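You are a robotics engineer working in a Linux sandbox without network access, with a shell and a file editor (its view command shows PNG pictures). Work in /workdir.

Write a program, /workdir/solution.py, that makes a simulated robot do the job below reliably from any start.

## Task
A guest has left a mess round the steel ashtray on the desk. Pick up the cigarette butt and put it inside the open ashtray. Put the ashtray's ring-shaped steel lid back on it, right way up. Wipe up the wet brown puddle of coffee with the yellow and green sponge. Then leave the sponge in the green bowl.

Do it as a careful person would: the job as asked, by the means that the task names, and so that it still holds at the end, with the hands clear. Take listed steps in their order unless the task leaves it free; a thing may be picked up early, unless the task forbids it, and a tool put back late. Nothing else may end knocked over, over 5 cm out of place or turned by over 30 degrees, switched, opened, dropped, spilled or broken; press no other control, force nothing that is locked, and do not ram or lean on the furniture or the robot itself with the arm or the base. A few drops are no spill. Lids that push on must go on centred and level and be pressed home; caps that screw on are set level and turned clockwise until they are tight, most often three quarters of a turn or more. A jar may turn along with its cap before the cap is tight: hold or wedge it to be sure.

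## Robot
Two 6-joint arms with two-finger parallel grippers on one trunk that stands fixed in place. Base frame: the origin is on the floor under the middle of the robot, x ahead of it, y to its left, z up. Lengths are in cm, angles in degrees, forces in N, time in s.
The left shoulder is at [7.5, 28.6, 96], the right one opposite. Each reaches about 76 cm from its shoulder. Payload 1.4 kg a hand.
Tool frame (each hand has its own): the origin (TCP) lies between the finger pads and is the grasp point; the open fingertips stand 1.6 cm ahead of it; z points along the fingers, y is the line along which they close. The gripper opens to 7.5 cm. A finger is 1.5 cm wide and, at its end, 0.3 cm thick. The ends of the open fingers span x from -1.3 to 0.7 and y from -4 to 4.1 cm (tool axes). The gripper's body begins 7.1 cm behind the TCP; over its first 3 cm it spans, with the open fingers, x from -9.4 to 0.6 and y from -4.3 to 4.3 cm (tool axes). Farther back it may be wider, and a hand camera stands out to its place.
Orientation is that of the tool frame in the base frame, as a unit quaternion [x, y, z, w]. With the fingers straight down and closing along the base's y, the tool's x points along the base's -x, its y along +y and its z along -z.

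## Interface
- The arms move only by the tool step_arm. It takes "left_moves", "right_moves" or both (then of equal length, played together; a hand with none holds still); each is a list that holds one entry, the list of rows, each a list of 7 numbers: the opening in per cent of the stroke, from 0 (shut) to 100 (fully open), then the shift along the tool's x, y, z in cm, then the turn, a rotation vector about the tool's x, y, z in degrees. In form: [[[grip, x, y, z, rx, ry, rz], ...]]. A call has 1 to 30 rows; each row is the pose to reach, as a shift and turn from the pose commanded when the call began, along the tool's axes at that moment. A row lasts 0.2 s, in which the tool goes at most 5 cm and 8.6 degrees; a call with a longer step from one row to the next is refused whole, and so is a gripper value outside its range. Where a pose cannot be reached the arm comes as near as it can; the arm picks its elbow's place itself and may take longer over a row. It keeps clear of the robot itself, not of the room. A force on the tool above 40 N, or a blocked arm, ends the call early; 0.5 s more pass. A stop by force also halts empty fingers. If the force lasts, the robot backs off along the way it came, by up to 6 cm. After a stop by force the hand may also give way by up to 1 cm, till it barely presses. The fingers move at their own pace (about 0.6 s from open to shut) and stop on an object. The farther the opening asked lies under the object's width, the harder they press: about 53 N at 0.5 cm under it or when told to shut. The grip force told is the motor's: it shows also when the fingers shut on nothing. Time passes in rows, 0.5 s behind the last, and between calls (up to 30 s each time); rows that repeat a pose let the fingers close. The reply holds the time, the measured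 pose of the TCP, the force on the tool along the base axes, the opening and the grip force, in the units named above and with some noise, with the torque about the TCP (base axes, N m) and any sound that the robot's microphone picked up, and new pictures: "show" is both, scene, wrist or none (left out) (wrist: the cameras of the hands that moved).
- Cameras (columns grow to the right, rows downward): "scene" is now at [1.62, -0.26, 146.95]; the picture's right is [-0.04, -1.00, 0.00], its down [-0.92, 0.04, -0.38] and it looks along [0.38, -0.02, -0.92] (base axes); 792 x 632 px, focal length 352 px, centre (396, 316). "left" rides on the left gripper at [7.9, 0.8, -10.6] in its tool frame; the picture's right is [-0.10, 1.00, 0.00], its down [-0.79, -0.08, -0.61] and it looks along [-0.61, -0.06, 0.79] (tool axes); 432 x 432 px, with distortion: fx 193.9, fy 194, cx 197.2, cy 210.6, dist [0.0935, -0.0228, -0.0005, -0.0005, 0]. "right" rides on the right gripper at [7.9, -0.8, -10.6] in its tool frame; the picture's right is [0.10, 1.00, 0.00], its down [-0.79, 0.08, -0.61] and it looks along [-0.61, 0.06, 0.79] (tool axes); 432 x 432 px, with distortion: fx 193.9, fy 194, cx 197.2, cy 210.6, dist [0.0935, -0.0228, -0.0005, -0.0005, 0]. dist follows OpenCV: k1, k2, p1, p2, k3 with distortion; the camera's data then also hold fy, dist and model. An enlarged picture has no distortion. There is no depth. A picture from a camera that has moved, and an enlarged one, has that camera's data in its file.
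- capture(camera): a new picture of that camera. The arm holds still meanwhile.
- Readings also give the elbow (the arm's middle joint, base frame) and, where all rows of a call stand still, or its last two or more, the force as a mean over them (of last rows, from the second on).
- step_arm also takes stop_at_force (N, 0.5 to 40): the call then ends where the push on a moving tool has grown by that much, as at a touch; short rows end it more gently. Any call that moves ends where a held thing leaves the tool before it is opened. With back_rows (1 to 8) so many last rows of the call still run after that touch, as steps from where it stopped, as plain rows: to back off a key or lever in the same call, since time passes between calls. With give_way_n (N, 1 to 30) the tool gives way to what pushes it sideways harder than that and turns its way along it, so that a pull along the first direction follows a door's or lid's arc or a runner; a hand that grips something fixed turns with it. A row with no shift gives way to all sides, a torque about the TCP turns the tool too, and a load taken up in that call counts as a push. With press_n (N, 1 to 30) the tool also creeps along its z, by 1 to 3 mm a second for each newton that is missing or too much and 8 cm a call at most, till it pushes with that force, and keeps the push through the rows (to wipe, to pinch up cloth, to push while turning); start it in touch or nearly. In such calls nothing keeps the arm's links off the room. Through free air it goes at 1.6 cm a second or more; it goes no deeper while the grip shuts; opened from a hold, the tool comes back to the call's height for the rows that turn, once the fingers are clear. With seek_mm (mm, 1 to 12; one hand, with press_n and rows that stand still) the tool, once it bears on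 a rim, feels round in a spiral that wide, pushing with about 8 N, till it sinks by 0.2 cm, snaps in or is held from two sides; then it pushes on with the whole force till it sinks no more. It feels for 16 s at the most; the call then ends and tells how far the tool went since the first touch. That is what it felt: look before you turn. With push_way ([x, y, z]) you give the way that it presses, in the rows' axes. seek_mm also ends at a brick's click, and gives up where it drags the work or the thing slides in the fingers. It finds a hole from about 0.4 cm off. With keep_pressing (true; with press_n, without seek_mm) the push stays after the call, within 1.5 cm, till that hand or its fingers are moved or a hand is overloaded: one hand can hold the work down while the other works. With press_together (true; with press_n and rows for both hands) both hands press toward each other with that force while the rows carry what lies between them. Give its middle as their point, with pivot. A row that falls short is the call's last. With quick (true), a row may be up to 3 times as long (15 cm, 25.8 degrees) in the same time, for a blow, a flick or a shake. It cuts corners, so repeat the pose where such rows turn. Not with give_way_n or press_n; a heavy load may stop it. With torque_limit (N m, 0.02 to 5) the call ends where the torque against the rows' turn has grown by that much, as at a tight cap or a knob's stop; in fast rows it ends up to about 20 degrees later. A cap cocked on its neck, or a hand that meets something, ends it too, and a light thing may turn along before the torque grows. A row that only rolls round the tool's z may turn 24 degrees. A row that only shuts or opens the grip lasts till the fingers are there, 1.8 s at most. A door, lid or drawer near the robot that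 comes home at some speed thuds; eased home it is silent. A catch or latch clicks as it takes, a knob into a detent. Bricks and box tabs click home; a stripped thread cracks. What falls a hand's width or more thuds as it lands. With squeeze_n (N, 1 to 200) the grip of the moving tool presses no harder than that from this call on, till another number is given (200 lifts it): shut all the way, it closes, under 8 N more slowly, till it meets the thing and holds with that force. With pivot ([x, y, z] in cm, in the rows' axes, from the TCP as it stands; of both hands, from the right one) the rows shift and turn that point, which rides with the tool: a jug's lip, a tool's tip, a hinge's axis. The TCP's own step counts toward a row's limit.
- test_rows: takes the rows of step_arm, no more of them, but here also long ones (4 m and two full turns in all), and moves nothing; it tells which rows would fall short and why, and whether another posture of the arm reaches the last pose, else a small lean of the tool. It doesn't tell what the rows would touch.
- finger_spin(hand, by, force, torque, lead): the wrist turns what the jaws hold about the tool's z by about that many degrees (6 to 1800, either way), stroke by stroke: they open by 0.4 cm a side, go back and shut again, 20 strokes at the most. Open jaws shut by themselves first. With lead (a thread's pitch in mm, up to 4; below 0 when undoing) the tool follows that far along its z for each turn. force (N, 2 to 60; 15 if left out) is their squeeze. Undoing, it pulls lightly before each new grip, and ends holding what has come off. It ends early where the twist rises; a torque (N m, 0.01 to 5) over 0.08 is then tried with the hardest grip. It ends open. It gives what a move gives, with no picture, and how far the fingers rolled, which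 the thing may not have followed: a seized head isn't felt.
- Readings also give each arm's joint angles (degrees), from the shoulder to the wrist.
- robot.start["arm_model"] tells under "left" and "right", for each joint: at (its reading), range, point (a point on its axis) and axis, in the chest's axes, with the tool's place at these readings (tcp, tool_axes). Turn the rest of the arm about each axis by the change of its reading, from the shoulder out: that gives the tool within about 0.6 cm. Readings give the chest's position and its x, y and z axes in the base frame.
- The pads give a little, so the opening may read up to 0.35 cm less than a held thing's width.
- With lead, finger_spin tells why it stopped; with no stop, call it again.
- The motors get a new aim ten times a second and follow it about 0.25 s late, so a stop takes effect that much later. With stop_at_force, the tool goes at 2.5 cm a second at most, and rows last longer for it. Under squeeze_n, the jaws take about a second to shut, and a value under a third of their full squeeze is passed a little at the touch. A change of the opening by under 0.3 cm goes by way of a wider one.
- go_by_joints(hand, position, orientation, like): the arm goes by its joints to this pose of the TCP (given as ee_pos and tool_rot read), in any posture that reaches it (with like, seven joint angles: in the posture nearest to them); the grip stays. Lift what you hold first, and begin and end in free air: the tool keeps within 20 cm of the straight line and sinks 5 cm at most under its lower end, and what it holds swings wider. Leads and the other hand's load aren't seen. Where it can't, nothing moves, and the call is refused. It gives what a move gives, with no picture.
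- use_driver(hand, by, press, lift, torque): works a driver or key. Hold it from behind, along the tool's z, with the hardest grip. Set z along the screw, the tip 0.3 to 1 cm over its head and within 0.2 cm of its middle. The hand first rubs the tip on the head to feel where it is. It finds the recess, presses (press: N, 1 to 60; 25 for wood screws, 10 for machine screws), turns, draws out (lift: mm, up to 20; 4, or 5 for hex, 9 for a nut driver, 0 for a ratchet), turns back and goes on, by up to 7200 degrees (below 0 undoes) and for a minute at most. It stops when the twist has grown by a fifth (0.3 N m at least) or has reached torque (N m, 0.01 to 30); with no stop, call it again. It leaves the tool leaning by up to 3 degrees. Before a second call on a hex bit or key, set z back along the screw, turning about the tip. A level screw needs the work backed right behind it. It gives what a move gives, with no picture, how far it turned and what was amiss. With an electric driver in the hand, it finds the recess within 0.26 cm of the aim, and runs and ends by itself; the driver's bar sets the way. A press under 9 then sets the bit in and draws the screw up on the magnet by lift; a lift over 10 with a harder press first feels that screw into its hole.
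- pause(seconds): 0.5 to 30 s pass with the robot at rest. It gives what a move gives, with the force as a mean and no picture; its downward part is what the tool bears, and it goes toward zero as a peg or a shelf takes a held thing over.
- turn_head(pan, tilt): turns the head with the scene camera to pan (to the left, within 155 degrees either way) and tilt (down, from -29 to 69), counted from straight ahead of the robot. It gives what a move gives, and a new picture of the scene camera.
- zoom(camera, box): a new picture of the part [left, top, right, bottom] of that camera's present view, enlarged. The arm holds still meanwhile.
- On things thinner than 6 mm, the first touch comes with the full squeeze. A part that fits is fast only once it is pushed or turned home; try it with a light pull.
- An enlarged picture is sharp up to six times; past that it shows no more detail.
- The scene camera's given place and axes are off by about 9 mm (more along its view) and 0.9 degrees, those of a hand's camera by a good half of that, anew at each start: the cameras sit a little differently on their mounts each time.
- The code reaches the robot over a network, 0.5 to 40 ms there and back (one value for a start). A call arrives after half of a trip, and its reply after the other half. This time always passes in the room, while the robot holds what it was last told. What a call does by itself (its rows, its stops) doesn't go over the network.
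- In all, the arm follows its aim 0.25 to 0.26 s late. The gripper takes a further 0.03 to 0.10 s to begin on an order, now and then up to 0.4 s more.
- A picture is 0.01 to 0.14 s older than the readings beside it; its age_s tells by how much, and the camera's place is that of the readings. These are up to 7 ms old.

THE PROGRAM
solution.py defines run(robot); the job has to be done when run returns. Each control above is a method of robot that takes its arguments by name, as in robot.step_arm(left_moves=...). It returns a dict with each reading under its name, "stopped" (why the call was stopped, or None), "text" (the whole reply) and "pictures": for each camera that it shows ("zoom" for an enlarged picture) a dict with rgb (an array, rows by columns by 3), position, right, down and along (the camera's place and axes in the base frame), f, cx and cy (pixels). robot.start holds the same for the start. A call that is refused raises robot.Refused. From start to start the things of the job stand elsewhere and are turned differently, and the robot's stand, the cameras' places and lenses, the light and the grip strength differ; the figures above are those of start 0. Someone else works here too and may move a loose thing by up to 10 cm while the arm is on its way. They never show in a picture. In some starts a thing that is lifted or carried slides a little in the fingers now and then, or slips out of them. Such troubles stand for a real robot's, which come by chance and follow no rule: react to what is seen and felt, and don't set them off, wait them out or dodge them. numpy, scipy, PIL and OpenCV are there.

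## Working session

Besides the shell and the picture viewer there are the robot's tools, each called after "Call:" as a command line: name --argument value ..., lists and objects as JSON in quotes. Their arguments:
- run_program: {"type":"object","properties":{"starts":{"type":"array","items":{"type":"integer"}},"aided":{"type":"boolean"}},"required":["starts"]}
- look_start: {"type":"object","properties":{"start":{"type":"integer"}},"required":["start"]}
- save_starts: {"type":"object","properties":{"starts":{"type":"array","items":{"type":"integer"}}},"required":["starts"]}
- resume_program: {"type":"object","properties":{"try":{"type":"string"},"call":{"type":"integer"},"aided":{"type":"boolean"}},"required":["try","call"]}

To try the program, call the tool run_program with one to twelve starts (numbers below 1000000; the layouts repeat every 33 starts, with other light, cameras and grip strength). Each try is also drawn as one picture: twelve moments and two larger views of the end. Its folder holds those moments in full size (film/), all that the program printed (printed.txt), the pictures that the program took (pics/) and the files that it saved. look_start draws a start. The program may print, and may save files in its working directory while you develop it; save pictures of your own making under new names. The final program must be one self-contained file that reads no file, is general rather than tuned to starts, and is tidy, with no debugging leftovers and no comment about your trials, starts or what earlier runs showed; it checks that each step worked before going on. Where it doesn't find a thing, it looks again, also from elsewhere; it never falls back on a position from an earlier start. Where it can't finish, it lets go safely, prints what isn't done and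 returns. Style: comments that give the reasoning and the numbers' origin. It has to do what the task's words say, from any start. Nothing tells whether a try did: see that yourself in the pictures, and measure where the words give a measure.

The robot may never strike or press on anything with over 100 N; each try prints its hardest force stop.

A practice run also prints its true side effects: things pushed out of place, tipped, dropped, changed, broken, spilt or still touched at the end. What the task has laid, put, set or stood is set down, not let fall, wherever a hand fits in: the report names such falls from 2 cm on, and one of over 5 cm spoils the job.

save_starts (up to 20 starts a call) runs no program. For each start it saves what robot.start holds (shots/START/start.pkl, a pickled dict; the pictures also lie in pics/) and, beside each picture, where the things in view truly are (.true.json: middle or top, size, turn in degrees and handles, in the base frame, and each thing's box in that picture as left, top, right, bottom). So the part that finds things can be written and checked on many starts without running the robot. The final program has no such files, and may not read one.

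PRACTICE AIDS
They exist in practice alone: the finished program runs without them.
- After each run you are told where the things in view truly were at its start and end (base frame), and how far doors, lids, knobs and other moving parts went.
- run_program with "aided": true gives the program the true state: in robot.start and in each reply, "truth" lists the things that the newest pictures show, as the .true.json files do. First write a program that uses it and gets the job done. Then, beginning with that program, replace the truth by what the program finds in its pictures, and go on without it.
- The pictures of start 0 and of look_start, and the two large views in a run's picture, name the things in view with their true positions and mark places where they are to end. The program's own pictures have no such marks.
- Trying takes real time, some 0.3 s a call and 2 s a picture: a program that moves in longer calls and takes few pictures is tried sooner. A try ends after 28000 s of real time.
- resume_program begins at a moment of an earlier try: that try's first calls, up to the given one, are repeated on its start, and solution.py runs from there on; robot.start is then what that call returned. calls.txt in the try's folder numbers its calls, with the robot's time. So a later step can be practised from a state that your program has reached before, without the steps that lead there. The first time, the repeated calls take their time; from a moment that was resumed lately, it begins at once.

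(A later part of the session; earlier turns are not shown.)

```bash
cd /workdir/dev; cat p3_hand.py
```

```text
# ---------------------------------------------------------------- a hand at work

DESK = 75.0    # a standard desk's height; each hand corrects it for itself by sight and touch
# The camera's housing and bracket round its given place, in the tool's frame.
CAMERA_BODY = np.array([[8.7 + x, y, -11.6 + z] for x in (-4, -1.4, 1.4) for y in (-2.2, 2.2) for z in (-1.4, 1.4)])
TIPS = FINGER_TIP * [1, 0, 1]    # midway between the fingers' lowest corners


def gaps(points, things, hollow=None):
    """How near the points come to each of the things, taken as upright cylinders; one shape may be hollow."""
    found = [np.inf]
    for thing in things:
        outside = norm((points - thing.foot)[:, :2]) - thing.shape.radius
        found.append(np.maximum(abs(outside) if thing.shape is hollow else outside, points[:, 2] - thing.top).min())
    return np.array(found)


class Hand(Arm):
    """An arm with its camera and what it holds. Things that it is given are in the head camera's frame."""

    def __init__(self, robot, name):
        super().__init__(robot, name)
        self.camera = HandCamera(robot, self)
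        self.load = None              # the held thing, in the tool's frame
        self.gape = STROKE            # the opening with which the fingers went round it
        self.doubted = np.zeros(3)    # a shift of the camera's that has been seen only once
        self.mishaps = []             # poses at which it missed or lost a thing
        self.parked = False

    @property
    def held(self):
        return self.load.moved(self.position, self.axes)

    @property
    def tips(self):
        return self.position + self.axes @ TIPS

    def parts(self, opening):
        """Points on the outside of the hand and its load, in the tool's frame."""
        steps = np.linspace(0, 1, 6)[:, None, None]
        plate = (FINGER_TIP + steps * (np.r_[FINGER_POINT, FINGER_ROOT] - FINGER_TIP)).reshape(-1, 3)
        between = np.linspace(finger(FINGER_TIP, opening, -1), finger(FINGER_TIP, opening, 1), 9)
        return np.vstack([finger(plate, opening, -1), finger(plate, opening, 1), between, PALM, CAMERA_BODY]
                         + ([self.load.body] if self.load else []))

    def strain(self, position, axes):
        return super().strain(position + self.camera.shift, axes)

    def cost(self, position, axes, opening, things, hollow=None):
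        """How awkward a pose is for the arm, how near it brings the hand to the things, and how often it failed."""
        strain = self.strain(position, axes)
        if strain == np.inf:
            return strain
        room = np.r_[gaps(position + self.parts(opening) @ axes.T, things, hollow),
                     (position + CAMERA_BODY @ axes.T)[:, 2].min() - DESK]
        failures = sum(norm(position - p) < 3 and norm(turn_of(axes.T @ a)) < 20 for p, a in self.mishaps)
        return strain + (np.maximum(0, 2 - room) ** 2).sum() + failures

    def play(self, path, rest=2, **options):
        super().play(path, rest, **options)
        if self.load and not self.has_hold:
            raise Trouble("the held thing slipped out")

    def travel(self, position, axes, things, pace=2.5):
        """Goes there, or stays above it, just high enough for the hand and its load to clear the things.

        The room kept, 2.5 cm aside and 1.8 cm above, covers the soft arm's sway and sag.
        """
        self.parked = False
        start, here, there = self.position, self.joints(*self.read_pose()), self.joints_for(position, axes)
        parts, heights = self.parts(max(self.width, self.opening)), []
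        for s in np.linspace(0, 1, 20):
            place = at_height(start + s * (position - start), 0)
            frame = self.sag_at(place) @ self.pose_of(here + s * (there - here))[1]
            points = place + parts @ frame.T - self.camera.shift
            floor = np.full(len(points), DESK)
            for thing in things:
                over = norm((points - thing.foot)[:, :2]) < thing.shape.radius + 2.5
                floor[over] = np.maximum(floor[over], thing.top)
            heights.append((floor + 1.8 - points[:, 2]).max())
        if start[2] < max(heights):
            self.move(at_height(start, max(heights)), pace=1.5)
        self.move(at_height(position, max(*heights, position[2])), axes, pace)
        if max(heights[-1], position[2]) < max(heights) - 0.3:
            self.move(at_height(position, max(heights[-1], position[2])), axes, pace=1.5)

    def free_spots(self, things, enough):
        """Places on this hand's side of the desk by their room for the hand; given enough, the outer ones first."""
        def room(spot):
            return min(enough, gaps(spot - np.outer([0, 6, 12], heading(self.azimuth(spot))), things).min())

        spots = [np.array([x, self.side * y, DESK]) for y in (38, 45, 31, 24, 17) for x in (49, 55)]    # in easy reach
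        return sorted(spots, key=room, reverse=True)

    def park(self, things):
        """Gets out of the head camera's sight: beside the trunk, or with a load, low over the desk's side."""
        if self.load:
            spot = self.free_spots(things, 4)[0]    # about half the hand's width
            self.travel(*self.carrying(spot + self.camera.shift + 3 * UP, self.azimuth(spot)), things)
        elif not self.parked:
            yaw = 35 if self.side > 0 else -20
            if self.position[2] < DESK + 12:
                self.move(at_height(self.position, DESK + 13), pace=1.5)
            self.move(at_height(self.base + 18 * heading(yaw), DESK + 23), tool_axes(yaw, 0), pace=4)
            self.parked = True

    def put_down(self, things):
        """Sets the load on a free place, best near the desk's middle, where either hand reaches it."""
        def cost(spot):
            room = min(10, gaps(spot[None], things).min())
            return self.cost(*self.carrying(spot, self.azimuth(spot)), self.gape, things) + abs(spot[1]) / 30 - room / 8

        spot = min((np.array([x, y, DESK]) for x in (42, 46, 50) for y in range(-39, 40, 3)), key=cost)
        position, axes = self.carrying(spot + self.camera.shift, self.azimuth(spot))
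        self.travel(position + 3 * UP, axes, things)
        self.lower(position - 2 * UP, axes)
        self.move(self.position + 0.2 * UP)    # else the pressing fingers would drop onto the desk as they open
        self.release()
        self.move(self.position + 4 * UP, pace=1)

    def recover(self):
        """After a mishap: keeps a load that it still has, else opens."""
        self.reading = self.robot.pause(seconds=1)
        if not (self.load and self.has_hold):
            self.mishaps.append((self.position - self.camera.shift, self.axes))
            self.release()

    def calibrate(self, things):
        """Holds the fingers over bare desk to find the camera's place."""
        for spot in self.free_spots(things, 10)[:5]:
            if self.camera.calibrated:
                return
            yaw = self.azimuth(spot)
            self.travel(spot - 10 * heading(yaw) + 13 * UP, tool_axes(yaw, 10), things)
            self.camera.calibrate(DESK)
        if not self.camera.calibrated:
            raise Trouble(f"the {self.name} camera does not see its fingertips")

    def approach(self, position, axes, opening, things):
        """Comes to a place over a thing, ready to look at it and to take it."""
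        self.calibrate(things)
        self.opening = self.gape = opening
        self.travel(position + self.camera.shift, axes, things)

    def sight(self, thing, unsure, level=False):
        """Measures a thing at rest, and learns from it how far the arm's frame is off; with level, also its sag."""
        for unsure in (unsure, unsure + 0.8):
            found = self.camera.measure(thing.moved(self.camera.shift), unsure, unsure, 1.2 + 1.5 * unsure,
                                        [self.held] if self.load else [])
            if found:
                break
        else:
            raise Trouble("a thing is no longer where it was seen")
        fix = levelling(thing.axes[:, 2]).T @ levelling(found.axes[:, 2]) if level else np.eye(3)
        found, swing = found.moved(self.position - fix @ self.position, fix), turn(self.azimuth(self.position) * UP)
        shift, sag = found.crown - thing.crown, swing.T @ fix @ swing @ self.sag
        note('sight', found.foot, 'shift', shift, 'sag', turn_of(sag))
        # The shift changes by up to 2 cm across the desk. More means that the thing has been moved,
        # unless it comes out the same after the head has looked anew.
        if min(norm(shift - self.camera.shift), 2 * norm(shift - self.doubted)) > 2.5 or norm(turn_of(sag)) > 10:
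            self.doubted = shift
            raise Trouble("a thing seems to have been moved")
        self.camera.shift, self.sag = shift, sag
        return found

    def take(self, thing, opening, squeeze, least, most):
        """Shuts the fingers on the thing, which must then hold them so far apart."""
        self.grip(opening, squeeze)
        note('take', self.width, self.position, self.force)
        if not (self.has_hold and least < self.width < most):
            raise Trouble("the fingers did not get hold")
        self.load = thing.relative_to(self.position, self.axes)

    def release(self):
        self.load, self.opening = None, self.gape
        self.play([], rest=6)

    def check_load(self):
        """Measures how the held thing sits in the fingers now."""
        found = self.camera.measure(self.held, 0.5, 0.5, 4)
        if found is None:
            raise Trouble("the held thing has shifted")
        self.load = found.relative_to(self.position, self.axes)
        note('load', self.load.foot, self.load.axes[:, 2], self.width)

    def carrying(self, foot, yaw, pitch=0):
        """The pose that holds the load with its foot here, level or pitched up, the hand heading this way."""
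        axes = levelling(self.held.axes[:, 2]) @ self.axes
        axes = turn(yaw * UP) @ turn([0, -pitch, 0]) @ turn((90 - yaw_of(axes[:, 1])) * UP) @ axes
        return foot - axes @ self.load.foot, axes
```

```bash
cd /workdir/dev; sed -n 1,420p p4_job.py
```

```text
# ---------------------------------------------------------------- the desk

# The part of the desk that the arms reach, in steps of about a pixel of the head's picture.
GRID = np.mgrid[27:80:0.35, -50:48:0.35, DESK:DESK + 1].transpose(1, 2, 3, 0)[:, :, 0]
SEAT = 2.55    # the seated lid's foot over the ashtray's: its skirt reaches 0.85 cm below the rim
LEVEL = 3.5    # degrees; a lid that has caught on the rim stands at 6 or more


class Desk:
    """Where the things are, in the head camera's frame."""

    def __init__(self, robot):
        self.head = HeadCamera(robot)
        self.hands = [Hand(robot, name) for name in ("left", "right")]
        self.things = {}       # by shape, as the newest survey found them
        self.last_seen = {}    # from the surveys before it: the hands must also keep clear of what is hidden now
        self.spill = None      # points of the puddle as it was before any wiping
        self.fresh = False     # whether the hands have done nothing since the last survey

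    def __getitem__(self, shape):
        if shape not in self.things:
            raise Trouble("a thing was not found")
        return self.things[shape]

    def holder(self, shape):
        return next((hand for hand in self.hands if hand.load and hand.load.shape is shape), None)

    def without(self, *shapes):
        """All that lies on the desk but these."""
        known = {**self.last_seen, **self.things}
        return [thing for shape, thing in known.items() if shape not in shapes and not self.holder(shape)]

    def empty_hands(self, but=()):
        """Sets down on the desk what the hands hold."""
        for hand in self.hands:
            if hand.load and hand.load.shape not in but:
                self.fresh = False
                hand.put_down(self.without())
                hand.park(self.without())

    def lookouts(self):
        """Cameras to search with, each brought into place when its turn comes."""
        for tilt in (55, 62):
            self.head.point(0, tilt)
            yield self.head
        if any(hand.load for hand in self.hands):    # an arm that waits over the desk may be in the way
            self.empty_hands()
            yield self.head
        for hand in self.hands[::-1]:
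            for x, y, yaw in ((36, 15, 0), (50, 36, -60)):
                hand.travel(np.array([x, hand.side * y, DESK + 18]), tool_axes(hand.side * yaw, 0), self.without())
                yield hand.camera
            hand.park(self.without())

    def survey(self, needed):
        """Finds all things anew, looking on from elsewhere while a needed one is missing."""
        def complete():
            return all(shape in self.things or self.holder(shape) for shape in needed)

        if self.fresh and complete():
            return
        for hand, other in (self.hands, self.hands[::-1]):
            hand.park(self.without())
            if not hand.camera.calibrated:    # most of a shift is the head camera's error, which the hands share
                hand.camera.shift = at_height(other.camera.shift, 0)
        self.last_seen.update(self.things)
        self.things = {shape: thing for shape, thing in self.things.items() if shape is PUDDLE}
        for camera in self.lookouts():
            self.search(camera, needed)
            if complete():
                break
        for hand in self.hands:
            if not hand.load:
                hand.park(self.without())

    def search(self, camera, needed):
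        """Adds what this camera finds."""
        wide = camera.look(GRID.reshape(-1, 3))
        wide.balance(GRID[40:110:4, 40:-40:4].reshape(-1, 3))
        found = {}
        # An ashtray's outline also fits the lid, so the lid is found first and its place then ruled out.
        for shape in (BOWL, LID, ASHTRAY, SPONGE) + (BUTT,) * (BUTT in needed):
            if shape not in self.things and not self.holder(shape):
                taken = [t for s, t in {**self.things, **found}.items() if s in (BOWL, LID, ASHTRAY)]
                thing = self.find(camera, wide, shape, taken)
                if thing:
                    found[shape] = thing
        heights = [found[shape].foot[2] for shape in (LID, ASHTRAY, BOWL) if shape in found]
        if camera is self.head and not camera.advance and heights:
            # The things' known sizes tell how far off the desk is, and so where the camera sits along its view.
            camera.advance = (DESK - np.mean(heights[:2])) / wide.axes[2, 2]
            note('advance', camera.advance)
            return self.search(camera, needed)
        for shape, thing in found.items():    # the bowl keeps its tilt, as it may stand on a cloth's edge
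            self.things[shape] = camera.slid_to(thing, DESK, upright=shape is not BOWL)
        if LID in found:
            self.place_lid(camera, found[LID], self.things.get(ASHTRAY) or self.last_seen.get(ASHTRAY))
        if BUTT in found and ASHTRAY in self.things:
            if apart(camera.slid_to(found[BUTT], DESK + ASHTRAY.height), self[ASHTRAY]) < ASHTRAY.radius + 0.3:
                self.things[BUTT] = Thing(BUTT, self[ASHTRAY].foot)    # it shows through the opening
        if PUDDLE not in self.things:
            self.find_puddle(camera, wide)

    @staticmethod
    def find(camera, wide, shape, taken):
        """Guesses from the wide picture, checked in close-ups: first as level, then as tipped."""
        if shape in (BUTT, SPONGE):
            guesses = (find_butts if shape is BUTT else find_sponges)(wide, DESK)[:3]
        else:
            guesses = [guess for guess in likely_places(wide, shape, GRID) if all(apart(guess, t) > 6 for t in taken)]
        best = None
        for across, tilt in ((0.5, 3), (1.5, 12)):
            for guess in guesses:
                found = camera.measure(guess, across, 2, tilt)
                if found and (shape is BUTT or found.score > 0.62):
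                    return found
                if found and found.score > (best.score if best else 0.5):    # other things score up to 0.45
                    best = found
        return best or (Thing(SPONGE, guesses[0].foot, guesses[0].axes) if shape is SPONGE and guesses else None)

    def place_lid(self, camera, lid, ashtray):
        """A lid at the ashtray may sit on it, or lean on it, and hide it."""
        seated = camera.slid_to(lid, DESK + SEAT)
        if lid.tilt < LEVEL:
            if ASHTRAY not in self.things and ashtray and (apart(seated, ashtray) < 2 or lid.foot[2] > DESK + 0.8):
                self.things[LID], self.things[ASHTRAY] = seated, Thing(ASHTRAY, at_height(seated.foot, DESK))
        elif ashtray and apart(seated, ashtray) < LID.radius + ASHTRAY.radius + 1:
            lid = camera.measure(lid, 0.4, 1, 4) or lid
            # Tipped away from the ashtray by over 15 degrees, it reaches the desk; else it has caught on the rim.
            leans = lid.tilt > 15 and (seated.foot - ashtray.foot)[:2] @ lid.axes[:2, 2] > 0
            rise = LID.radius * np.sin(np.radians(lid.tilt)) if leans else SEAT + 0.5
            self.things[LID] = camera.slid_to(lid, DESK + rise, upright=False)
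            peeping = leans and camera.measure(ashtray, 0.8, 0.05, 0.3, [self[LID]])
            self.things[ASHTRAY] = camera.slid_to(peeping, DESK) if peeping else ashtray

    def find_puddle(self, camera, wide):
        puddle = next((patch for patch in find_puddles(wide, DESK) if norm(GRID - patch.middle).min() < 1), None)
        if puddle:
            view = camera.look(surroundings(puddle.border, 5))
            near = GRID[norm(GRID - puddle.middle) < puddle.length / 2 + 5]
            self.spill = np.vstack([puddle.middle, near[self.tint(view, near) > 0.4]])
            self.things[PUDDLE] = Thing(PUDDLE, puddle.middle)

    def tint(self, view, points):
        """Log red/blue of the desk at these points; nan where a thing hides it."""
        for thing in self.without(PUDDLE):
            view.hide(surroundings(thing.body, 0.8))
        for hand in self.hands:
            if hand.load:
                view.hide(surroundings(hand.held.body - hand.camera.shift, 2.5))
        _, warm, yellow = view.colours()
        tint = view.sample(cv2.GaussianBlur(warm + yellow, (0, 0), 4), points)
        return np.where(view.sample(1 - view.hidden, points), tint, np.nan)

    def coffee_left(self):
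        """Points of the puddle's place that are still browner than the desk round it, and drops near it."""
        near = GRID[norm(GRID - self[PUDDLE].foot) < 14]
        distance = norm(near[:, None] - self.spill).min(axis=1)
        tint = self.tint(self.head.look(surroundings(self.spill, 6)), near)
        tint -= np.nanmedian(tint[(distance > 1) & (distance < 3)])
        note('film', np.nanpercentile(tint[distance == 0], [5, 50, 95, 100]) * 100, np.nanpercentile(tint[(distance > 1) & (distance < 6)], [0, 5, 95, 100]) * 100)
        # Shadows and grain vary the clean desk's tint by up to 0.03.
        return near[(tint > np.where(distance < 1, 0.04, 0.25)) & (distance < 6)]


# ---------------------------------------------------------------- the steps

# Poses are chosen by cost. Each term is scaled so that 1 weighs like passing a thing at only 1 cm.
RELAY = 40    # the cost of a grasp after which the thing must be put down for the other hand


def cheapest(options):
    """Of tuples that begin with a cost, the one that costs least."""
    return min(options, key=lambda option: option[0], default=(np.inf,))


def choose(options):
    cost, *choice = cheapest(options)
    note('cost', cost)
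    if cost == np.inf:
        raise OutOfReach("no pose of the hand will do")
    return choice


def ways_to_hold(hand, feet, things, pitches=(0,)):
    """Headings and pitches with which the hand's load can have its foot at each of these places."""
    for aside in range(-60, 61, 10):
        for pitch in pitches:
            yaw = hand.azimuth(feet[0]) + aside
            cost = max(hand.cost(*hand.carrying(foot, yaw, pitch), hand.width, things) for foot in feet)
            yield cost + (aside / 60) ** 2 + (pitch / 12) ** 2, yaw, pitch


class Step:
    """A part of the job: needs lists the things to find for it, act() does it, is_done() checks it."""
    hopeless = False    # whether another go would do more harm than good

    def __init__(self, desk):
        self.desk = desk


class BinButt(Step):
    name, needs = "the butt is not in the ashtray", (BUTT, ASHTRAY)

    def is_done(self):
        return not self.desk.holder(BUTT) and apart(self.desk[BUTT], self.desk[ASHTRAY]) < 1

    def ways_in(self, hand):
        """Ways to bring the fingertips down to the ashtray's floor."""
        floor = self.desk[ASHTRAY].foot
        for aside in (-30, -15, 0, 15, 30):
            for lean in range(0, 55, 5):
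                axes = tool_axes(hand.azimuth(floor) + aside, lean)
                cost = hand.cost(floor + UP - axes @ TIPS, axes, 1, self.desk.without(BUTT, PUDDLE), ASHTRAY)
                cost += hand.strain(floor + 6 * UP - axes @ TIPS, axes)
                yield cost + (aside / 60) ** 2 + (lean / 60) ** 2, axes

    def grasps(self):
        """Ways to pinch the butt. A little askew will do, as it swings round between the fingers."""
        butt, things = self.desk[BUTT], self.desk.without(BUTT, PUDDLE)
        for hand in self.desk.hands:
            later = min(cheapest(self.ways_in(hand))[0], RELAY)
            for askew, flip, lean, opening in product(range(-24, 25, 12), (0, 180), range(0, 45, 5), (3.2, 2.2, 1.5)):
                yaw = butt.yaw + askew + flip
                axes = tool_axes(yaw, lean)
                if gaps(butt.foot + np.outer([-0.5, 0.5], opening * axes[:, 1]), things).min() < 0:
                    continue    # a finger would come down in or on another thing
                aside = wrap(yaw - hand.azimuth(butt.foot))
                dislike = (askew / 25) ** 2 + (lean / 30) ** 2 + (aside / 200) ** 2 - opening / 2
                yield hand.cost(butt.foot - axes @ TIPS, axes, opening, things) + later + dislike, hand, axes, opening

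    def pick(self):
        butt = self.desk[BUTT]
        hand, axes, opening = choose(self.grasps())
        note('plan butt', hand.name, opening, hand.joints_for(butt.foot - axes @ TIPS, axes))
        hand.approach(butt.foot + 6 * UP - axes @ TIPS, axes, opening, self.desk.without())
        seen = hand.sight(butt, 1.2)
        hand.move(seen.foot + 3 * UP - axes @ TIPS, axes, pace=1)
        seen, height = hand.sight(butt, 0.7), 1.6
        for _ in range(4):
            position = seen.foot - axes @ TIPS
            hand.move(position + height * UP, axes, pace=0.6)
            if not hand.lower(position - 2.5 * UP, axes):
                raise Trouble("the fingers did not meet the desk")
            # The butt is too small to tell its distance, but the touch has told the desk's height.
            hand.camera.shift[2] = hand.tips[2] - butt.foot[2]
            seen, height = hand.sight(butt, 0.7), 1.0
            off = seen.foot - hand.tips
            note('butt off', off, off @ axes[:, 1], wrap(seen.yaw - yaw_of(axes[:, 1]) - 90, 180))
            if abs(wrap(seen.yaw - yaw_of(axes[:, 1]), 180)) < 50:
                raise Trouble("the butt has been turned")
            if norm(off) < 0.7:
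                hand.take(seen, 0, 14, 0.3, 1.6)    # a light pinch; it is 0.8 cm thick
                return hand
            hand.move(hand.position + 1.5 * UP, axes, pace=0.6)
        raise Trouble("the fingers did not get round the butt")

    def act(self):
        hand, ashtray = self.desk.holder(BUTT) or self.pick(), self.desk[ASHTRAY]
        axes, = choose(self.ways_in(hand))
        hand.travel(ashtray.foot + hand.camera.shift + 6.5 * UP - axes @ TIPS, axes, self.desk.without())
        seen = hand.sight(ashtray, 1.2, level=True)
        hand.move(seen.foot + 4.5 * UP - axes @ TIPS, axes, pace=1)
        seen = hand.sight(ashtray, 0.4)
        position = seen.foot - axes @ hand.load.foot
        position[2] = seen.foot[2] + 0.6 - (hand.load.body @ axes.T)[:, 2].min()
        hand.move(position + UP, axes, pace=0.8)
        hand.lower(position, axes)
        # Fingers that bear on the floor, or open as far as the rim, would take the light ashtray along.
        hand.move(hand.position + 0.2 * UP, axes)
        hand.gape = hand.width + 1
        hand.release()
        hand.move(position + 5 * UP, axes, pace=1.5)


class PutLidOn(Step):
    name, needs = "the lid is not on the ashtray", (LID, ASHTRAY)
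    RING = 3.5          # the radius midway across the ring, which is 3.1 cm wide
    SQUEEZE = 20        # ample for its weight; the ring tapers, so a harder grip flings it farther if it slips
    HOVER = 0.8         # the gap over the rim while centring: thrice the error of its measured height
    upturned = False    # whether a hand has just seen it lie on its top
    placed = False      # whether a hand that saw it right way up has set it on the ashtray

    def is_done(self):
        note('lid on?', *(self.desk[LID].foot - self.desk[ASHTRAY].foot, self.desk[LID].tilt) if self.placed else ())
        return self.placed and apart(self.desk[LID], self.desk[ASHTRAY]) < 1 and self.desk[LID].tilt < LEVEL

    @staticmethod
    def headings(hand, grasp, lean, opening, lid, things):
        for aside in range(-90, 91, 15):
            axes = levelling(lid.axes[:, 2]).T @ tool_axes(hand.azimuth(lid.foot) - grasp[1] + aside, lean)
            position = lid.foot - axes @ grasp
            cost = hand.cost(position, axes, opening, things, ASHTRAY) + hand.strain(position + 5 * UP, axes)
            # Beside the low edge of a leaning lid, the desk stops the outer finger short of the skirt.
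            short = DESK - (position + axes @ finger(FINGER_TIP, opening, -np.sign(grasp[1])))[2]
            yield cost + (aside / 90) ** 2 + (max(0, short) / 0.12) ** 2, axes

    def grasps(self):
        """Ways to pinch the ring, one finger in its hole, at a lean that also serves over the ashtray.

        Opened by 5.8 cm, that finger is in the middle of the hole; 4.4 cm get past a rim that lies under it.
        The lid had best stick out towards the robot's middle, where the head can see it, and at
        leans over 35 degrees the hand's camera sees it nearly edge on. Upturned, the edge of its hole
        is so low that only steep fingers get a hold of it.
        """
        desk = self.desk
        seated = desk[ASHTRAY].moved(SEAT * UP)
        round_lid, round_ashtray = desk.without(LID, BUTT, PUDDLE), desk.without(LID, ASHTRAY, BUTT, PUDDLE)
        for hand, side, lean in product(desk.hands, (-1, 1), range(20, 48, 3)):
            grasp = TIPS + [0, self.RING * side, 0]
            later, _ = cheapest(self.headings(hand, grasp, lean, 5.8, seated, round_ashtray))
            later = lean if self.upturned else min(later, RELAY)
            dislike = (lean / 60) ** 2 + (max(0, lean - 35) / 12) ** 2 + (side == hand.side)
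            for opening in (5.8, 4.4):
                now, axes = cheapest(self.headings(hand, grasp, lean, opening, desk[LID], round_lid))
                yield now + later + dislike - opening / 3, hand, grasp, axes, opening

    def pick(self):
        lid = self.desk[LID]
        hand, grasp, axes, opening = choose(self.grasps())
        note('plan lid', hand.name, grasp, hand.joints_for(lid.foot - axes @ grasp, axes))
        hand.approach(lid.foot + 6 * UP - axes @ grasp, axes, opening, self.desk.without())
        for height, unsure in ((3, 1.2), (2, 0.4)):
            seen = hand.sight(lid, unsure, level=True)
            position = seen.foot - axes @ grasp
            hand.move(position + height * lid.axes[:, 2], axes, pace=0.8)
        known, self.upturned = self.upturned, seen.shape is UPTURNED
        if self.upturned and not known:
            raise Trouble("the lid is upside down")
        hand.settle(position + 2 * lid.axes[:, 2], axes, 0.3)
        hand.move(position + 0.8 * lid.axes[:, 2], axes, pace=0.6)
        hand.lower(position + 0.15 * lid.axes[:, 2], axes, step=0.2)
        seen = hand.sight(lid, 0.4)
        off = (seen.foot - hand.position - hand.axes @ grasp) @ lid.axes
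        note('lid off', off)
        if norm(off[:2]) > 1 or off[2] < -0.7:    # the skirt is 0.9 cm high
            raise Trouble("the fingers did not get round the lid's ring")
        hand.take(seen, 0, self.SQUEEZE, 2.5, 3.9)
        hand.move(hand.position + 2 * UP, pace=0.8)
        hand.check_load()
        return hand

    def turn_over(self, giver):
        """Holds an upturned lid up on edge, so that the other hand can pinch the ring's far side from the top."""
        things, (taker,) = self.desk.without(LID), set(self.desk.hands) - {giver}
        giver.park(things)
        taker.calibrate(things)
        # Headings of 30 degrees in the lid's plane keep both wrists within their ranges.
        on_edge, (offset, axes) = turn([-90 * giver.side, 0, 0]), giver.carrying(np.zeros(3), 30 * giver.side)
        giver.travel([45, 0, DESK + 18] + on_edge @ offset, on_edge @ axes, things)
        giver.check_load()
        lid = Thing(LID, giver.held.crown - giver.camera.shift + taker.camera.shift, on_edge.T)
        grasp = TIPS + [0, self.RING * np.sign(giver.load.foot[1]), 0]

        def before(gap):
            axes = levelling(lid.axes[:, 2]).T @ tool_axes(30 * taker.side, 26)
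            return lid.foot + gap * lid.axes[:, 2] - axes @ grasp, axes

        try:
            taker.opening = taker.gape = 5.2
            taker.travel(*before(14), things)
            taker.move(*before(8), pace=1.5)
            for gap, unsure in ((4, 2), (2.2, 0.8), (0.2, 0.4), (0.2, 0.4)):
                lid = taker.camera.measure(lid, unsure, unsure, 1 + 3 * unsure)
                if not (lid and lid.shape is LID):
                    raise Trouble("the other hand does not see the lid's top")
                note('handover', (before(gap)[0] - taker.position) @ lid.axes)
                taker.move(*before(gap), pace=0.6)
                taker.settle(*before(gap), within=0.25)
            taker.take(lid, 0, self.SQUEEZE, 2.5, 3.9)
        finally:
            spare = giver if taker.load else taker
            spare.release()
            spare.move(spare.position + [0, 8 * spare.side, 0], pace=1)
            spare.park(things)
        self.upturned = False
        taker.park(things)
        taker.check_load()
        taker.put_down(things)

    def off_centre(self, hand, unsure):
        """How far the held lid is off the ashtray's axis; None if the head does not see it.

        The lid hides the rim from the hand's camera, but the head has seen the rim and now sees the lid.
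        """
        guess = hand.held.moved(-hand.camera.shift)
        found = self.desk.head.measure(guess, unsure, 0.3, 1)
        if found is None:
            return None
        found = self.desk.head.slid_to(found, guess.foot[2])
        hand.camera.shift = hand.held.crown - found.crown
        note('offset', found.foot - self.desk[ASHTRAY].foot, 'was', guess.foot - self.desk[ASHTRAY].foot)
        return apart(found, self.desk[ASHTRAY])

    def act(self):
        desk = self.desk
        hand, self.placed = desk.holder(LID), False
        if not hand:
            hand = self.pick()
            if hand.load.shape is UPTURNED:
                return self.turn_over(hand)
            if apart(desk[LID], desk[ASHTRAY]) < LID.radius + ASHTRAY.radius - 1:
                return    # it has hidden the ashtray, which therefore needs a fresh look first
        yaw, _ = choose(ways_to_hold(hand, [desk[ASHTRAY].foot + SEAT * UP], desk.without(ASHTRAY, BUTT, PUDDLE)))

        def over_rim(gap):
            return hand.carrying(desk[ASHTRAY].crown + hand.camera.shift + gap * UP, yaw)

        hand.travel(*over_rim(3.8), desk.without(), pace=2)
        hand.check_load()
        self.off_centre(hand, 1.2)
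        hand.move(*over_rim(3.2), pace=0.6)
        height = hand.camera.shift[2]
        hand.sight(desk[ASHTRAY], 0.6)
        # This look and the earlier one at the lid tell the height equally well.
        hand.camera.shift[2] = (hand.camera.shift[2] + height) / 2
        ashtray = desk.head.measure(desk[ASHTRAY], 0.6, 0.05, 0.3, [hand.held.moved(-hand.camera.shift)])
        if ashtray and apart(ashtray, desk[ASHTRAY]) > 0.25:
```

```bash
cd /workdir/dev; sed -n 420,640p p4_job.py; cat log.py; cat x_jig.py; cat mk_res.py; cat ed.py; cat cmd.py_
```

```text
        if ashtray and apart(ashtray, desk[ASHTRAY]) > 0.25:
            desk.things[ASHTRAY] = desk.head.slid_to(ashtray, DESK)
        self.off_centre(hand, 0.6)
        hand.move(*over_rim(self.HOVER), pace=0.5)
        hand.check_load()
        for _ in range(4):    # the lid has about 0.3 cm of play on the rim
            if (self.off_centre(hand, 0.4) or norm((hand.position - over_rim(0)[0])[:2])) < 0.15:
                break
            hand.settle(*over_rim(self.HOVER), within=0.1)
        self.seat(hand, *over_rim(SEAT - ASHTRAY.height))

    def seat(self, hand, position, axes):
        """Lowers the lid, jiggles it by twice its play in case its skirt has met the rim, and presses it home."""
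        hand.move(position, axes, pace=0.25)
        note('down', hand.position - position, hand.force)
        for angle in range(0, 361, 90):
            hand.move(position + 0.5 * heading(yaw_of(axes[:, 1]) + angle) - 0.2 * UP, axes, pace=0.3)
            note('jiggle', hand.position - position, hand.force)
        hand.move(position - 0.6 * UP, axes, pace=0.25)    # the soft arm makes this a few newtons
        note('down', hand.position - position, hand.force)
        self.placed = hand.load.shape is LID
        hand.release()
        hand.move(hand.position + 4 * UP, axes, pace=1)


class SpongeStep(Step):
    BITE = 1.3    # the fingertips' height over the sponge's underside, so that they stay off the desk
    PITCHES = range(0, 30, 4)    # pitching the hand up lets it reach farther

    def grasps(self):
        """Ways to grip the sponge across, at a lean that also reaches the puddle and the bowl."""
        desk, things = self.desk, self.desk.without(SPONGE, PUDDLE)

        def strain(foot, pitch):
            axes = tool_axes(hand.azimuth(foot), lean + pitch)
            return hand.strain(foot + self.BITE * UP - axes @ TIPS, axes) + (pitch / 12) ** 2

        for hand, lean in product(desk.hands, range(10, 47, 3)):
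            later = min(strain(desk[BOWL].crown + 4 * UP, pitch) for pitch in self.PITCHES)
            if PUDDLE in self.needs:
                later += strain(desk[PUDDLE].foot + 2 * heading(hand.azimuth(desk[PUDDLE].foot)), 0)
            for yaw in (desk[SPONGE].yaw, desk[SPONGE].yaw + 180):
                axes = tool_axes(yaw, lean)
                now = hand.cost(desk[SPONGE].foot + self.BITE * UP - axes @ TIPS, axes, STROKE, things)
                yield now + later + (lean / 60) ** 2, hand, yaw, lean

    def pick(self):
        sponge = self.desk[SPONGE]
        hand, yaw, lean = choose(self.grasps())
        axes = tool_axes(yaw, lean)
        note('plan sponge', hand.name, lean, hand.joints_for(sponge.foot - axes @ TIPS, axes))
        hand.approach(sponge.foot + 8 * UP - axes @ TIPS, axes, STROKE, self.desk.without())
        for height, unsure in ((5.2, 1.2), (4.2, 0.4)):
            seen = hand.sight(sponge, unsure, level=True)
            sponge = Thing(SPONGE, sponge.foot, seen.axes)
            axes = tool_axes(yaw + wrap(seen.yaw - yaw, 180), lean)
            position = seen.foot - axes @ TIPS
            hand.move(position + height * UP, axes, pace=1)
        hand.settle(position + 4.0 * UP, axes, 0.3)
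        hand.move(position + 2.6 * UP, axes, pace=0.6)
        hand.lower(position + self.BITE * UP, axes)
        seen = hand.sight(sponge, 0.4)
        off = seen.foot - hand.tips
        note('sponge off', off)
        if norm(off[:2]) > 1.2 or off[2] < -self.BITE - 0.6:
            raise Trouble("the fingers did not get round the sponge")
        hand.take(sponge.moved(hand.camera.shift), 3.6, 20, 3.0, 5.5)    # squeezed so far, it holds with 8 N
        hand.move(hand.position + 2.5 * UP, pace=0.8)
        return hand


class Wipe(SpongeStep):
    name, needs = "the coffee is not wiped up", (SPONGE, PUDDLE, BOWL)
    dry = False

    def is_done(self):
        return self.dry

    def patterns(self, hand, wet, margin):
        """For each heading, the two lanes of strokes that bring the wet points farthest under the sponge.

        Strokes run across the sponge's length, and stop this margin short of other things.
        """
        things, parts = self.desk.without(PUDDLE), hand.parts(hand.width)
        run_up = 2 if margin >= 2 else 4.5    # in a tight place, a stroke may have room on one side only

        def is_free(foot):
            position = frame @ foot + offset
            return gaps(position + parts @ axes.T, things).min() > margin and hand.strain(position, axes) < 6

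        for aside in range(-60, 61, 15):
            yaw = hand.azimuth(wet.mean(axis=0)) + aside
            frame, (offset, axes) = turn(yaw * UP), hand.carrying(np.zeros(3), yaw)
            spots, lanes = wet @ frame, []
            low, high = spots.min(axis=0), spots.max(axis=0)
            for along in np.arange(low[0] - 4, high[0] + 4, 0.5):
                feet = [[along, across, DESK] for across in np.arange(low[1] - run_up, high[1] + run_up + 0.4, 0.5)]
                runs = [list(run) for free, run in groupby(feet, is_free) if free]
                lanes += [np.array([run[0], run[-1]]) for run in runs if len(run) > 4]
            if lanes:
                off_lane = np.array([abs(spots - np.clip(spots, *lane))[:, :2] for lane in lanes])
                inside = ([SPONGE.length / 2, SPONGE.width / 2] - off_lane).min(axis=2)
                missed = np.exp(-np.maximum(inside, 0) ** 2 / 3)    # the sponge's outermost centimetre takes up little
                left = np.minimum(missed[:, None], missed).mean(axis=2)
                ends = np.array([lanes[i] for i in np.unravel_index(left.argmin(), left.shape)]) @ frame.T
                strain = max(hand.strain(foot + offset, axes) for foot in ends.reshape(-1, 3))
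                yield 30 * left.min() + strain + (aside / 60) ** 2, yaw, ends

    def wipe(self, hand, wet, margin):
        yaw, lanes = choose(self.patterns(hand, wet, margin))
        note('lanes', margin, len(wet), wet.mean(axis=0), yaw, lanes[..., :2].ravel())
        offset, axes = hand.carrying(hand.camera.shift, yaw)
        hand.travel(lanes[0][0] + offset + 2.5 * UP, axes, self.desk.without())
        hand.move(lanes[0][0] + offset + 1.5 * UP, axes, pace=1)
        if not hand.lower(lanes[0][0] + offset - 2.5 * UP, axes, step=0.4):
            raise Trouble("the sponge did not meet the desk")
        depth = hand.command[0][2] - 0.3    # the soft arm then presses with about 4 N
        lag, stray = 0.5, 0.8 * heading(yaw)
        for ends in lanes:
            for start, end in (ends, ends[::-1]) * 2:
                # Drag leaves the sponge behind its command, and pressing pushes it outward,
                # so each stroke makes up for what the last one missed.
                way = (end - start) / norm(end - start)
                aim = at_height(end + offset + lag * way - stray, depth)
                stroke = np.linspace(hand.command[0], aim, int(norm(aim - hand.command[0]) / 1.3) + 2)[1:]
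                hand.play([hand.joints_for(point, axes) for point in stroke], rest=0)
                lag = np.clip((aim - hand.position) @ way, 0, 2.5)
                stray = np.clip((hand.position - aim) @ heading(yaw), 0, 2) * heading(yaw)
                note('  stroke', lag, hand.position - end - offset, hand.force)
        hand.move(hand.position + 3 * UP, axes, pace=1)

    def act(self):
        hand, wet = self.desk.holder(SPONGE) or self.pick(), self.desk.spill
        self.wipe(hand, wet, 2)    # the first round leaves a film too faint to rely on seeing
        # While coffee is left the margin shrinks, so that at last a thing at its edge is brushed a little aside.
        for margin in (2, 1.3, 0.6, 0, -0.5, -1, -1, -1.5):
            self.wipe(hand, wet, margin)
            hand.park(self.desk.without())
            wet = self.desk.coffee_left()
            self.dry = len(wet) < 3    # a point or two of the grid are grain
            if self.dry:
                return
        self.hopeless = True    # more would only shove that thing out of its place


class StowSponge(SpongeStep):
    name, needs = "the sponge is not in the bowl", (SPONGE, BOWL)

    def is_done(self):
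        """Its green top shows in the middle of the bowl's opening."""
        if self.desk.holder(SPONGE):
            return False
        sponge = self.desk.head.slid_to(self.desk[SPONGE], DESK + BOWL.height - SPONGE.height)
        note('sponge in?', sponge.foot - self.desk[BOWL].foot)
        return apart(sponge, self.desk[BOWL]) < 2

    def act(self):
        hand, bowl = self.desk.holder(SPONGE) or self.pick(), self.desk[BOWL]
        feet = [bowl.crown + 4 * UP, bowl.crown - 4 * UP]
        yaw, pitch = choose(ways_to_hold(hand, feet, self.desk.without(BOWL), self.PITCHES))

        def over_rim(gap):
            return hand.carrying(bowl.crown + hand.camera.shift + gap * UP, yaw, pitch)

        hand.travel(*over_rim(4), self.desk.without())
        hand.sight(bowl, 1.2)
        hand.move(*over_rim(3.2), pace=1)
        hand.sight(bowl, 0.3)
        position, axes = over_rim(1.5)
        hand.move(position, axes, pace=0.6)
        hand.settle(position, axes, within=0.25)
        hand.move(*over_rim(0), pace=0.4)
        # The sponge's corners slide down the wall. Deeper than this, the opened fingers would meet the rim.
        position[2] = (bowl.crown + hand.camera.shift - axes @ TIPS)[2] + 2.5 * axes[2, 2]
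        hand.lower(position, axes, force=5, step=0.4)
        note('stowed', pitch, hand.held.foot - hand.camera.shift - bowl.foot, hand.position - position)
        if hand.position[2] > position[2] + 1.5:
            raise Trouble("the sponge caught on the bowl's rim")
        hand.release()
        hand.move(hand.position + 6 * UP, pace=0.6)


def achieve(step, robot, goes=15):
    """Does the step until a fresh look shows it done. Each slip, or thing moved by someone else, costs a go."""
    desk = step.desk
    for go in range(goes + 1):
        try:
            desk.empty_hands(but=step.needs)
            desk.survey(step.needs)
            if step.is_done() or step.hopeless or go == goes:
                desk.fresh = True
                return step.is_done()
            step.act()
        except (Trouble, robot.Refused) as trouble:
            note('TROUBLE', trouble)
            with suppress(Trouble, robot.Refused):
                for hand in desk.hands:
                    if not hand.parked:
                        hand.recover()
                if go % 5 == 4 or isinstance(trouble, OutOfReach):    # the way a thing is held may be what is wrong
                    desk.empty_hands()
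        desk.fresh = False
    return False


def run(robot):
    """Takes the steps in their order. One that cannot be done is told, and the rest still leave the desk tidier."""
    desk = Desk(robot)
    steps = [BinButt(desk), PutLidOn(desk), Wipe(desk), StowSponge(desk)]
    undone = []
    for step in steps + [steps[1]]:    # the lid is checked once more, as the sponge has worked next to it
        if step not in undone and not achieve(step, robot):
            undone.append(step)
            print("Not done:", step.name)
    with suppress(Trouble, robot.Refused):
        desk.empty_hands()


_run = run
def overlay(view, thing):
    P,T=thing.shape.outline(thing.axes.T@(view.origin-thing.foot)); uv=view.pixels(thing.foot+P@thing.axes.T)*2+.5
    im=cv2.resize((255*(view.rgb[:,:,::-1]/255.)**.7).astype('uint8'),None,fx=2,fy=2,interpolation=cv2.INTER_CUBIC)
    cs=cv2.findContours(view.hidden,cv2.RETR_LIST,cv2.CHAIN_APPROX_SIMPLE)[0]; cv2.drawContours(im,[c*2 for c in cs],-1,(255,128,0),2)
    for u in np.clip(uv,-5000,5000): cv2.circle(im,(int(round(u[0])),int(round(u[1]))),3,(0,0,255),-1)
    cv2.putText(im,'%.2f'%thing.score,(im.shape[1]-160,50),0,1.8,(0,255,0),3)
    return im
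def run(robot):
    import pickle, traceback, builtins, time
    log=[('start',{},robot.start)]; out=open('notes.txt','w'); fits=[]; truth={}
    np.set_printoptions(precision=2,suppress=True,linewidth=200)
    names={id(UPTURNED):'corner ashtray lid',id(LID):'corner ashtray lid',id(ASHTRAY):'corner ashtray',id(BOWL):'slop bowl',id(SPONGE):'sponge',id(BUTT):'cigarette butt'}
    class P:
        start=robot.start; Refused=robot.Refused
        def __getattr__(s,n):
            def f(**k):
                r=getattr(robot,n)(**k); log.append((n,k,r))
                for t in r.get('truth') or []: truth[t['name']]=t
                return r
            return f
    def note(*a): builtins.print(len(log)-1,*[round(float(x),2) if isinstance(x,(float,np.floating)) else x for x in a],file=out,flush=True)
    def pr(*a): note('PRINT',*a); builtins.print(*a)
    def show(view,thing,guess,prior):
        n=names[id(thing.shape)]; t=truth.get(n)
        note('  fit',len(fits),n.split()[-1],'hand' if view.rgb.shape[1]==432 else 'head',thing.foot,'n',np.degrees(thing.axes[:2,2]),'d',thing.foot-guess.foot,'s',thing.score,*(('true',t['centre'],t.get('tilt')) if t else ()))
        cv2.imwrite('fit%03d.jpg'%len(fits),overlay(view,thing),[1,80])
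        fits.append(dict(call=len(log)-1,name=n,origin=view.origin,axes=view.axes,white=view.white.copy(),hidden=cv2.imencode('.png',view.hidden)[1],guess=(guess.foot,guess.axes),prior=prior,result=(thing.foot,thing.axes,thing.score),truth=t))
    globals().update(note=note,print=pr,show=show)
    try: _run(P())
    except Exception as e: note(traceback.format_exc()); builtins.print('CRASH',repr(e))
    finally:
        note('cpu',time.process_time())
        for n,k,r in log:
            for p in r.get('pictures',{}).values(): p['png']=cv2.imencode('.png',p.pop('rgb'))[1]
        pickle.dump(log,open('log.pkl','wb')); pickle.dump(fits,open('fits.pkl','wb'))


_seat = PutLidOn.seat
_mode = {}
def _s(self, hand, position, axes):
    position = position + _mode['off']
    if _mode['jig']: return _seat(self, hand, position, axes)
    hand.move(position, axes, pace=0.25)
    hand.move(position - 0.6 * UP, axes, pace=0.25)
    self.placed = True
    hand.release()
    hand.move(hand.position + 4 * UP, axes, pace=1)
PutLidOn.seat = _s
def run(robot):
    desk = Desk(robot)
    step = PutLidOn(desk)
    rnd = np.random.default_rng(int(abs(robot.start['left_ee_pos'][0]) * 100))
    def truth():
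        T = {t['name']: t for t in robot.zoom(camera='scene', box=[0, 0, 792, 632])['truth']}
        return np.array(T['corner ashtray']['centre']), np.array(T['corner ashtray lid']['centre']), T['corner ashtray lid']['tilt']
    a0 = None
    for k, (jig, e) in enumerate([(1, .4), (0, .4), (1, .4), (1, .4), (1, .4), (1, 0)]):
        if k != 1: ang = rnd.uniform(0, 360)
        _mode.update(jig=jig, off=e * heading(ang))
        step.placed = False
        for go in range(6):
            try:
                desk.fresh = False
                desk.survey(step.needs)
                if a0 is None: a0 = truth()[0]
                step.act()
            except Trouble as t:
                note('TROUBLE', t)
                for hand in desk.hands:
                    if not hand.parked: hand.recover()
            if step.placed: break
        for hand in desk.hands: hand.park(desk.without())
        a, l, tilt = truth()
        note('RESULT', jig, e, round(ang), 'lid', l - a, tilt, 'moved', a - a0); a0 = a
import sys
run,adv,ash,step=sys.argv[1:5]
open('x_res.py','w').write('''

def run(robot):
    import pickle
    s = pickle.load(open('/workdir/runs/%s/log.pkl','rb'))[0][2]
    for p in s['pictures'].values(): p['rgb']=cv2.imdecode(p.pop('png'),1)
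    robot.start = s
    desk = Desk(robot)
    desk.head.advance = %s
    desk.things[ASHTRAY] = Thing(ASHTRAY, [%s, 75])
    for h in desk.hands:
        h.parked = True; h.reading = robot.pause(seconds=0.5); h.command = h.read_pose()
        h.reading = robot.go_by_joints(hand=h.name, position=(h.position+[0,0,1]).tolist(), orientation=h.reading[h.name+'_tool_rot']); h.command=(h.command[0]+[0,0,1],h.command[1])
    print(achieve(%s(desk), robot))
'''%(run,adv,ash,step))
def sub(f,*pairs):
    s=open('/workdir/dev/'+f).read()
    for a,b in zip(pairs[::2],pairs[1::2]):
        assert s.count(a)==1,(f,s.count(a),a)
        s=s.replace(a,b)
    open('/workdir/dev/'+f,'w').write(s)
def between(f,a,b,new):
    s=open('/workdir/dev/'+f).read(); assert s.count(a)==1,(f,s.count(a),a)
    i=s.index(a); j=s.index(b,i) if b else len(s)
    open('/workdir/dev/'+f,'w').write(s[:i]+new+s[j:])
import pickle,numpy as np,sys
from scipy.spatial.transform import Rotation as R
np.set_printoptions(precision=2,suppress=True,linewidth=200)
def trace(run,rng,h='right'):
    L=pickle.load(open(f'../runs/{run}/log.pkl','rb'))
    pose=lambda r:(np.array(r[h+'_ee_pos']),R.from_quat(r[h+'_tool_rot']))
    p,a=pose(L[0][2])
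    for i,(n,k,r) in enumerate(L):
        if n=='step_arm' and h+'_moves' in k:
            rows=np.array(k[h+'_moves'][0]); row=rows[-1]; p,a=p+a.apply(row[1:4]),a*R.from_rotvec(row[4:],degrees=True)
            if r['stopped']: p,a=pose(r)
            q,b=pose(r)
            if i in rng: print(i,len(rows),'row1',rows[0],'meas-cmd',q-p,(b*a.inv()).as_rotvec(degrees=True),r[h+'_joint angles'],[l[-40:] for l in r['text'].splitlines() if 'reach' in l])
trace('043_start24',list(range(208,221))+[227,229])
trace('043_start207',list(range(189,202))+list(range(366,373)))
```

```bash
cd /workdir/dev; diff old6/p4_job.py p4_job.py; diff old6/p3_hand.py p3_hand.py; diff old6/p1_arm.py p1_arm.py; ls /workdir; ls /workdir/runs | tail -20
```

```text
296c296,298
<             yield cost + (aside / 90) ** 2, axes
---
>             # Beside the low edge of a leaning lid, the desk stops the outer finger short of the skirt.
>             short = DESK - (position + axes @ finger(FINGER_TIP, opening, -np.sign(grasp[1])))[2]
>             yield cost + (aside / 90) ** 2 + (max(0, short) / 0.12) ** 2, axes
427c429,432
<         position, axes = over_rim(SEAT - ASHTRAY.height)
---
>         self.seat(hand, *over_rim(SEAT - ASHTRAY.height))
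> 
>     def seat(self, hand, position, axes):
>         """Lowers the lid, jiggles it by twice its play in case its skirt has met the rim, and presses it home."""
430c435,438
<         hand.move(position - 0.6 * UP, axes, pace=0.25)    # presses it home with a few newtons
---
>         for angle in range(0, 361, 90):
>             hand.move(position + 0.5 * heading(yaw_of(axes[:, 1]) + angle) - 0.2 * UP, axes, pace=0.3)
>             note('jiggle', hand.position - position, hand.force)
>         hand.move(position - 0.6 * UP, axes, pace=0.25)    # the soft arm makes this a few newtons
28a29
>         self.mishaps = []             # poses at which it missed or lost a thing
51c52
<         """How awkward a pose is for the arm, and how near it brings the hand to the things."""
---
>         """How awkward a pose is for the arm, how near it brings the hand to the things, and how often it failed."""
57c58,59
<         return strain + (np.maximum(0, 2 - room) ** 2).sum()
---
>         failures = sum(norm(position - p) < 3 and norm(turn_of(axes.T @ a)) < 20 for p, a in self.mishaps)
>         return strain + (np.maximum(0, 2 - room) ** 2).sum() + failures
124a127
>             self.mishaps.append((self.position - self.camera.shift, self.axes))
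__pycache__
dev
pics
runs
shots
solution.py
start0
039_start203
039_start204
039_start205
039_start206
039_start207
039_start208
039_start209
040_start200
041_start207
042_start200
042_start201
042_start207
042_start24
042_start64
042_start86
043_start200
043_start207
043_start24
043_start64
043_start86
```

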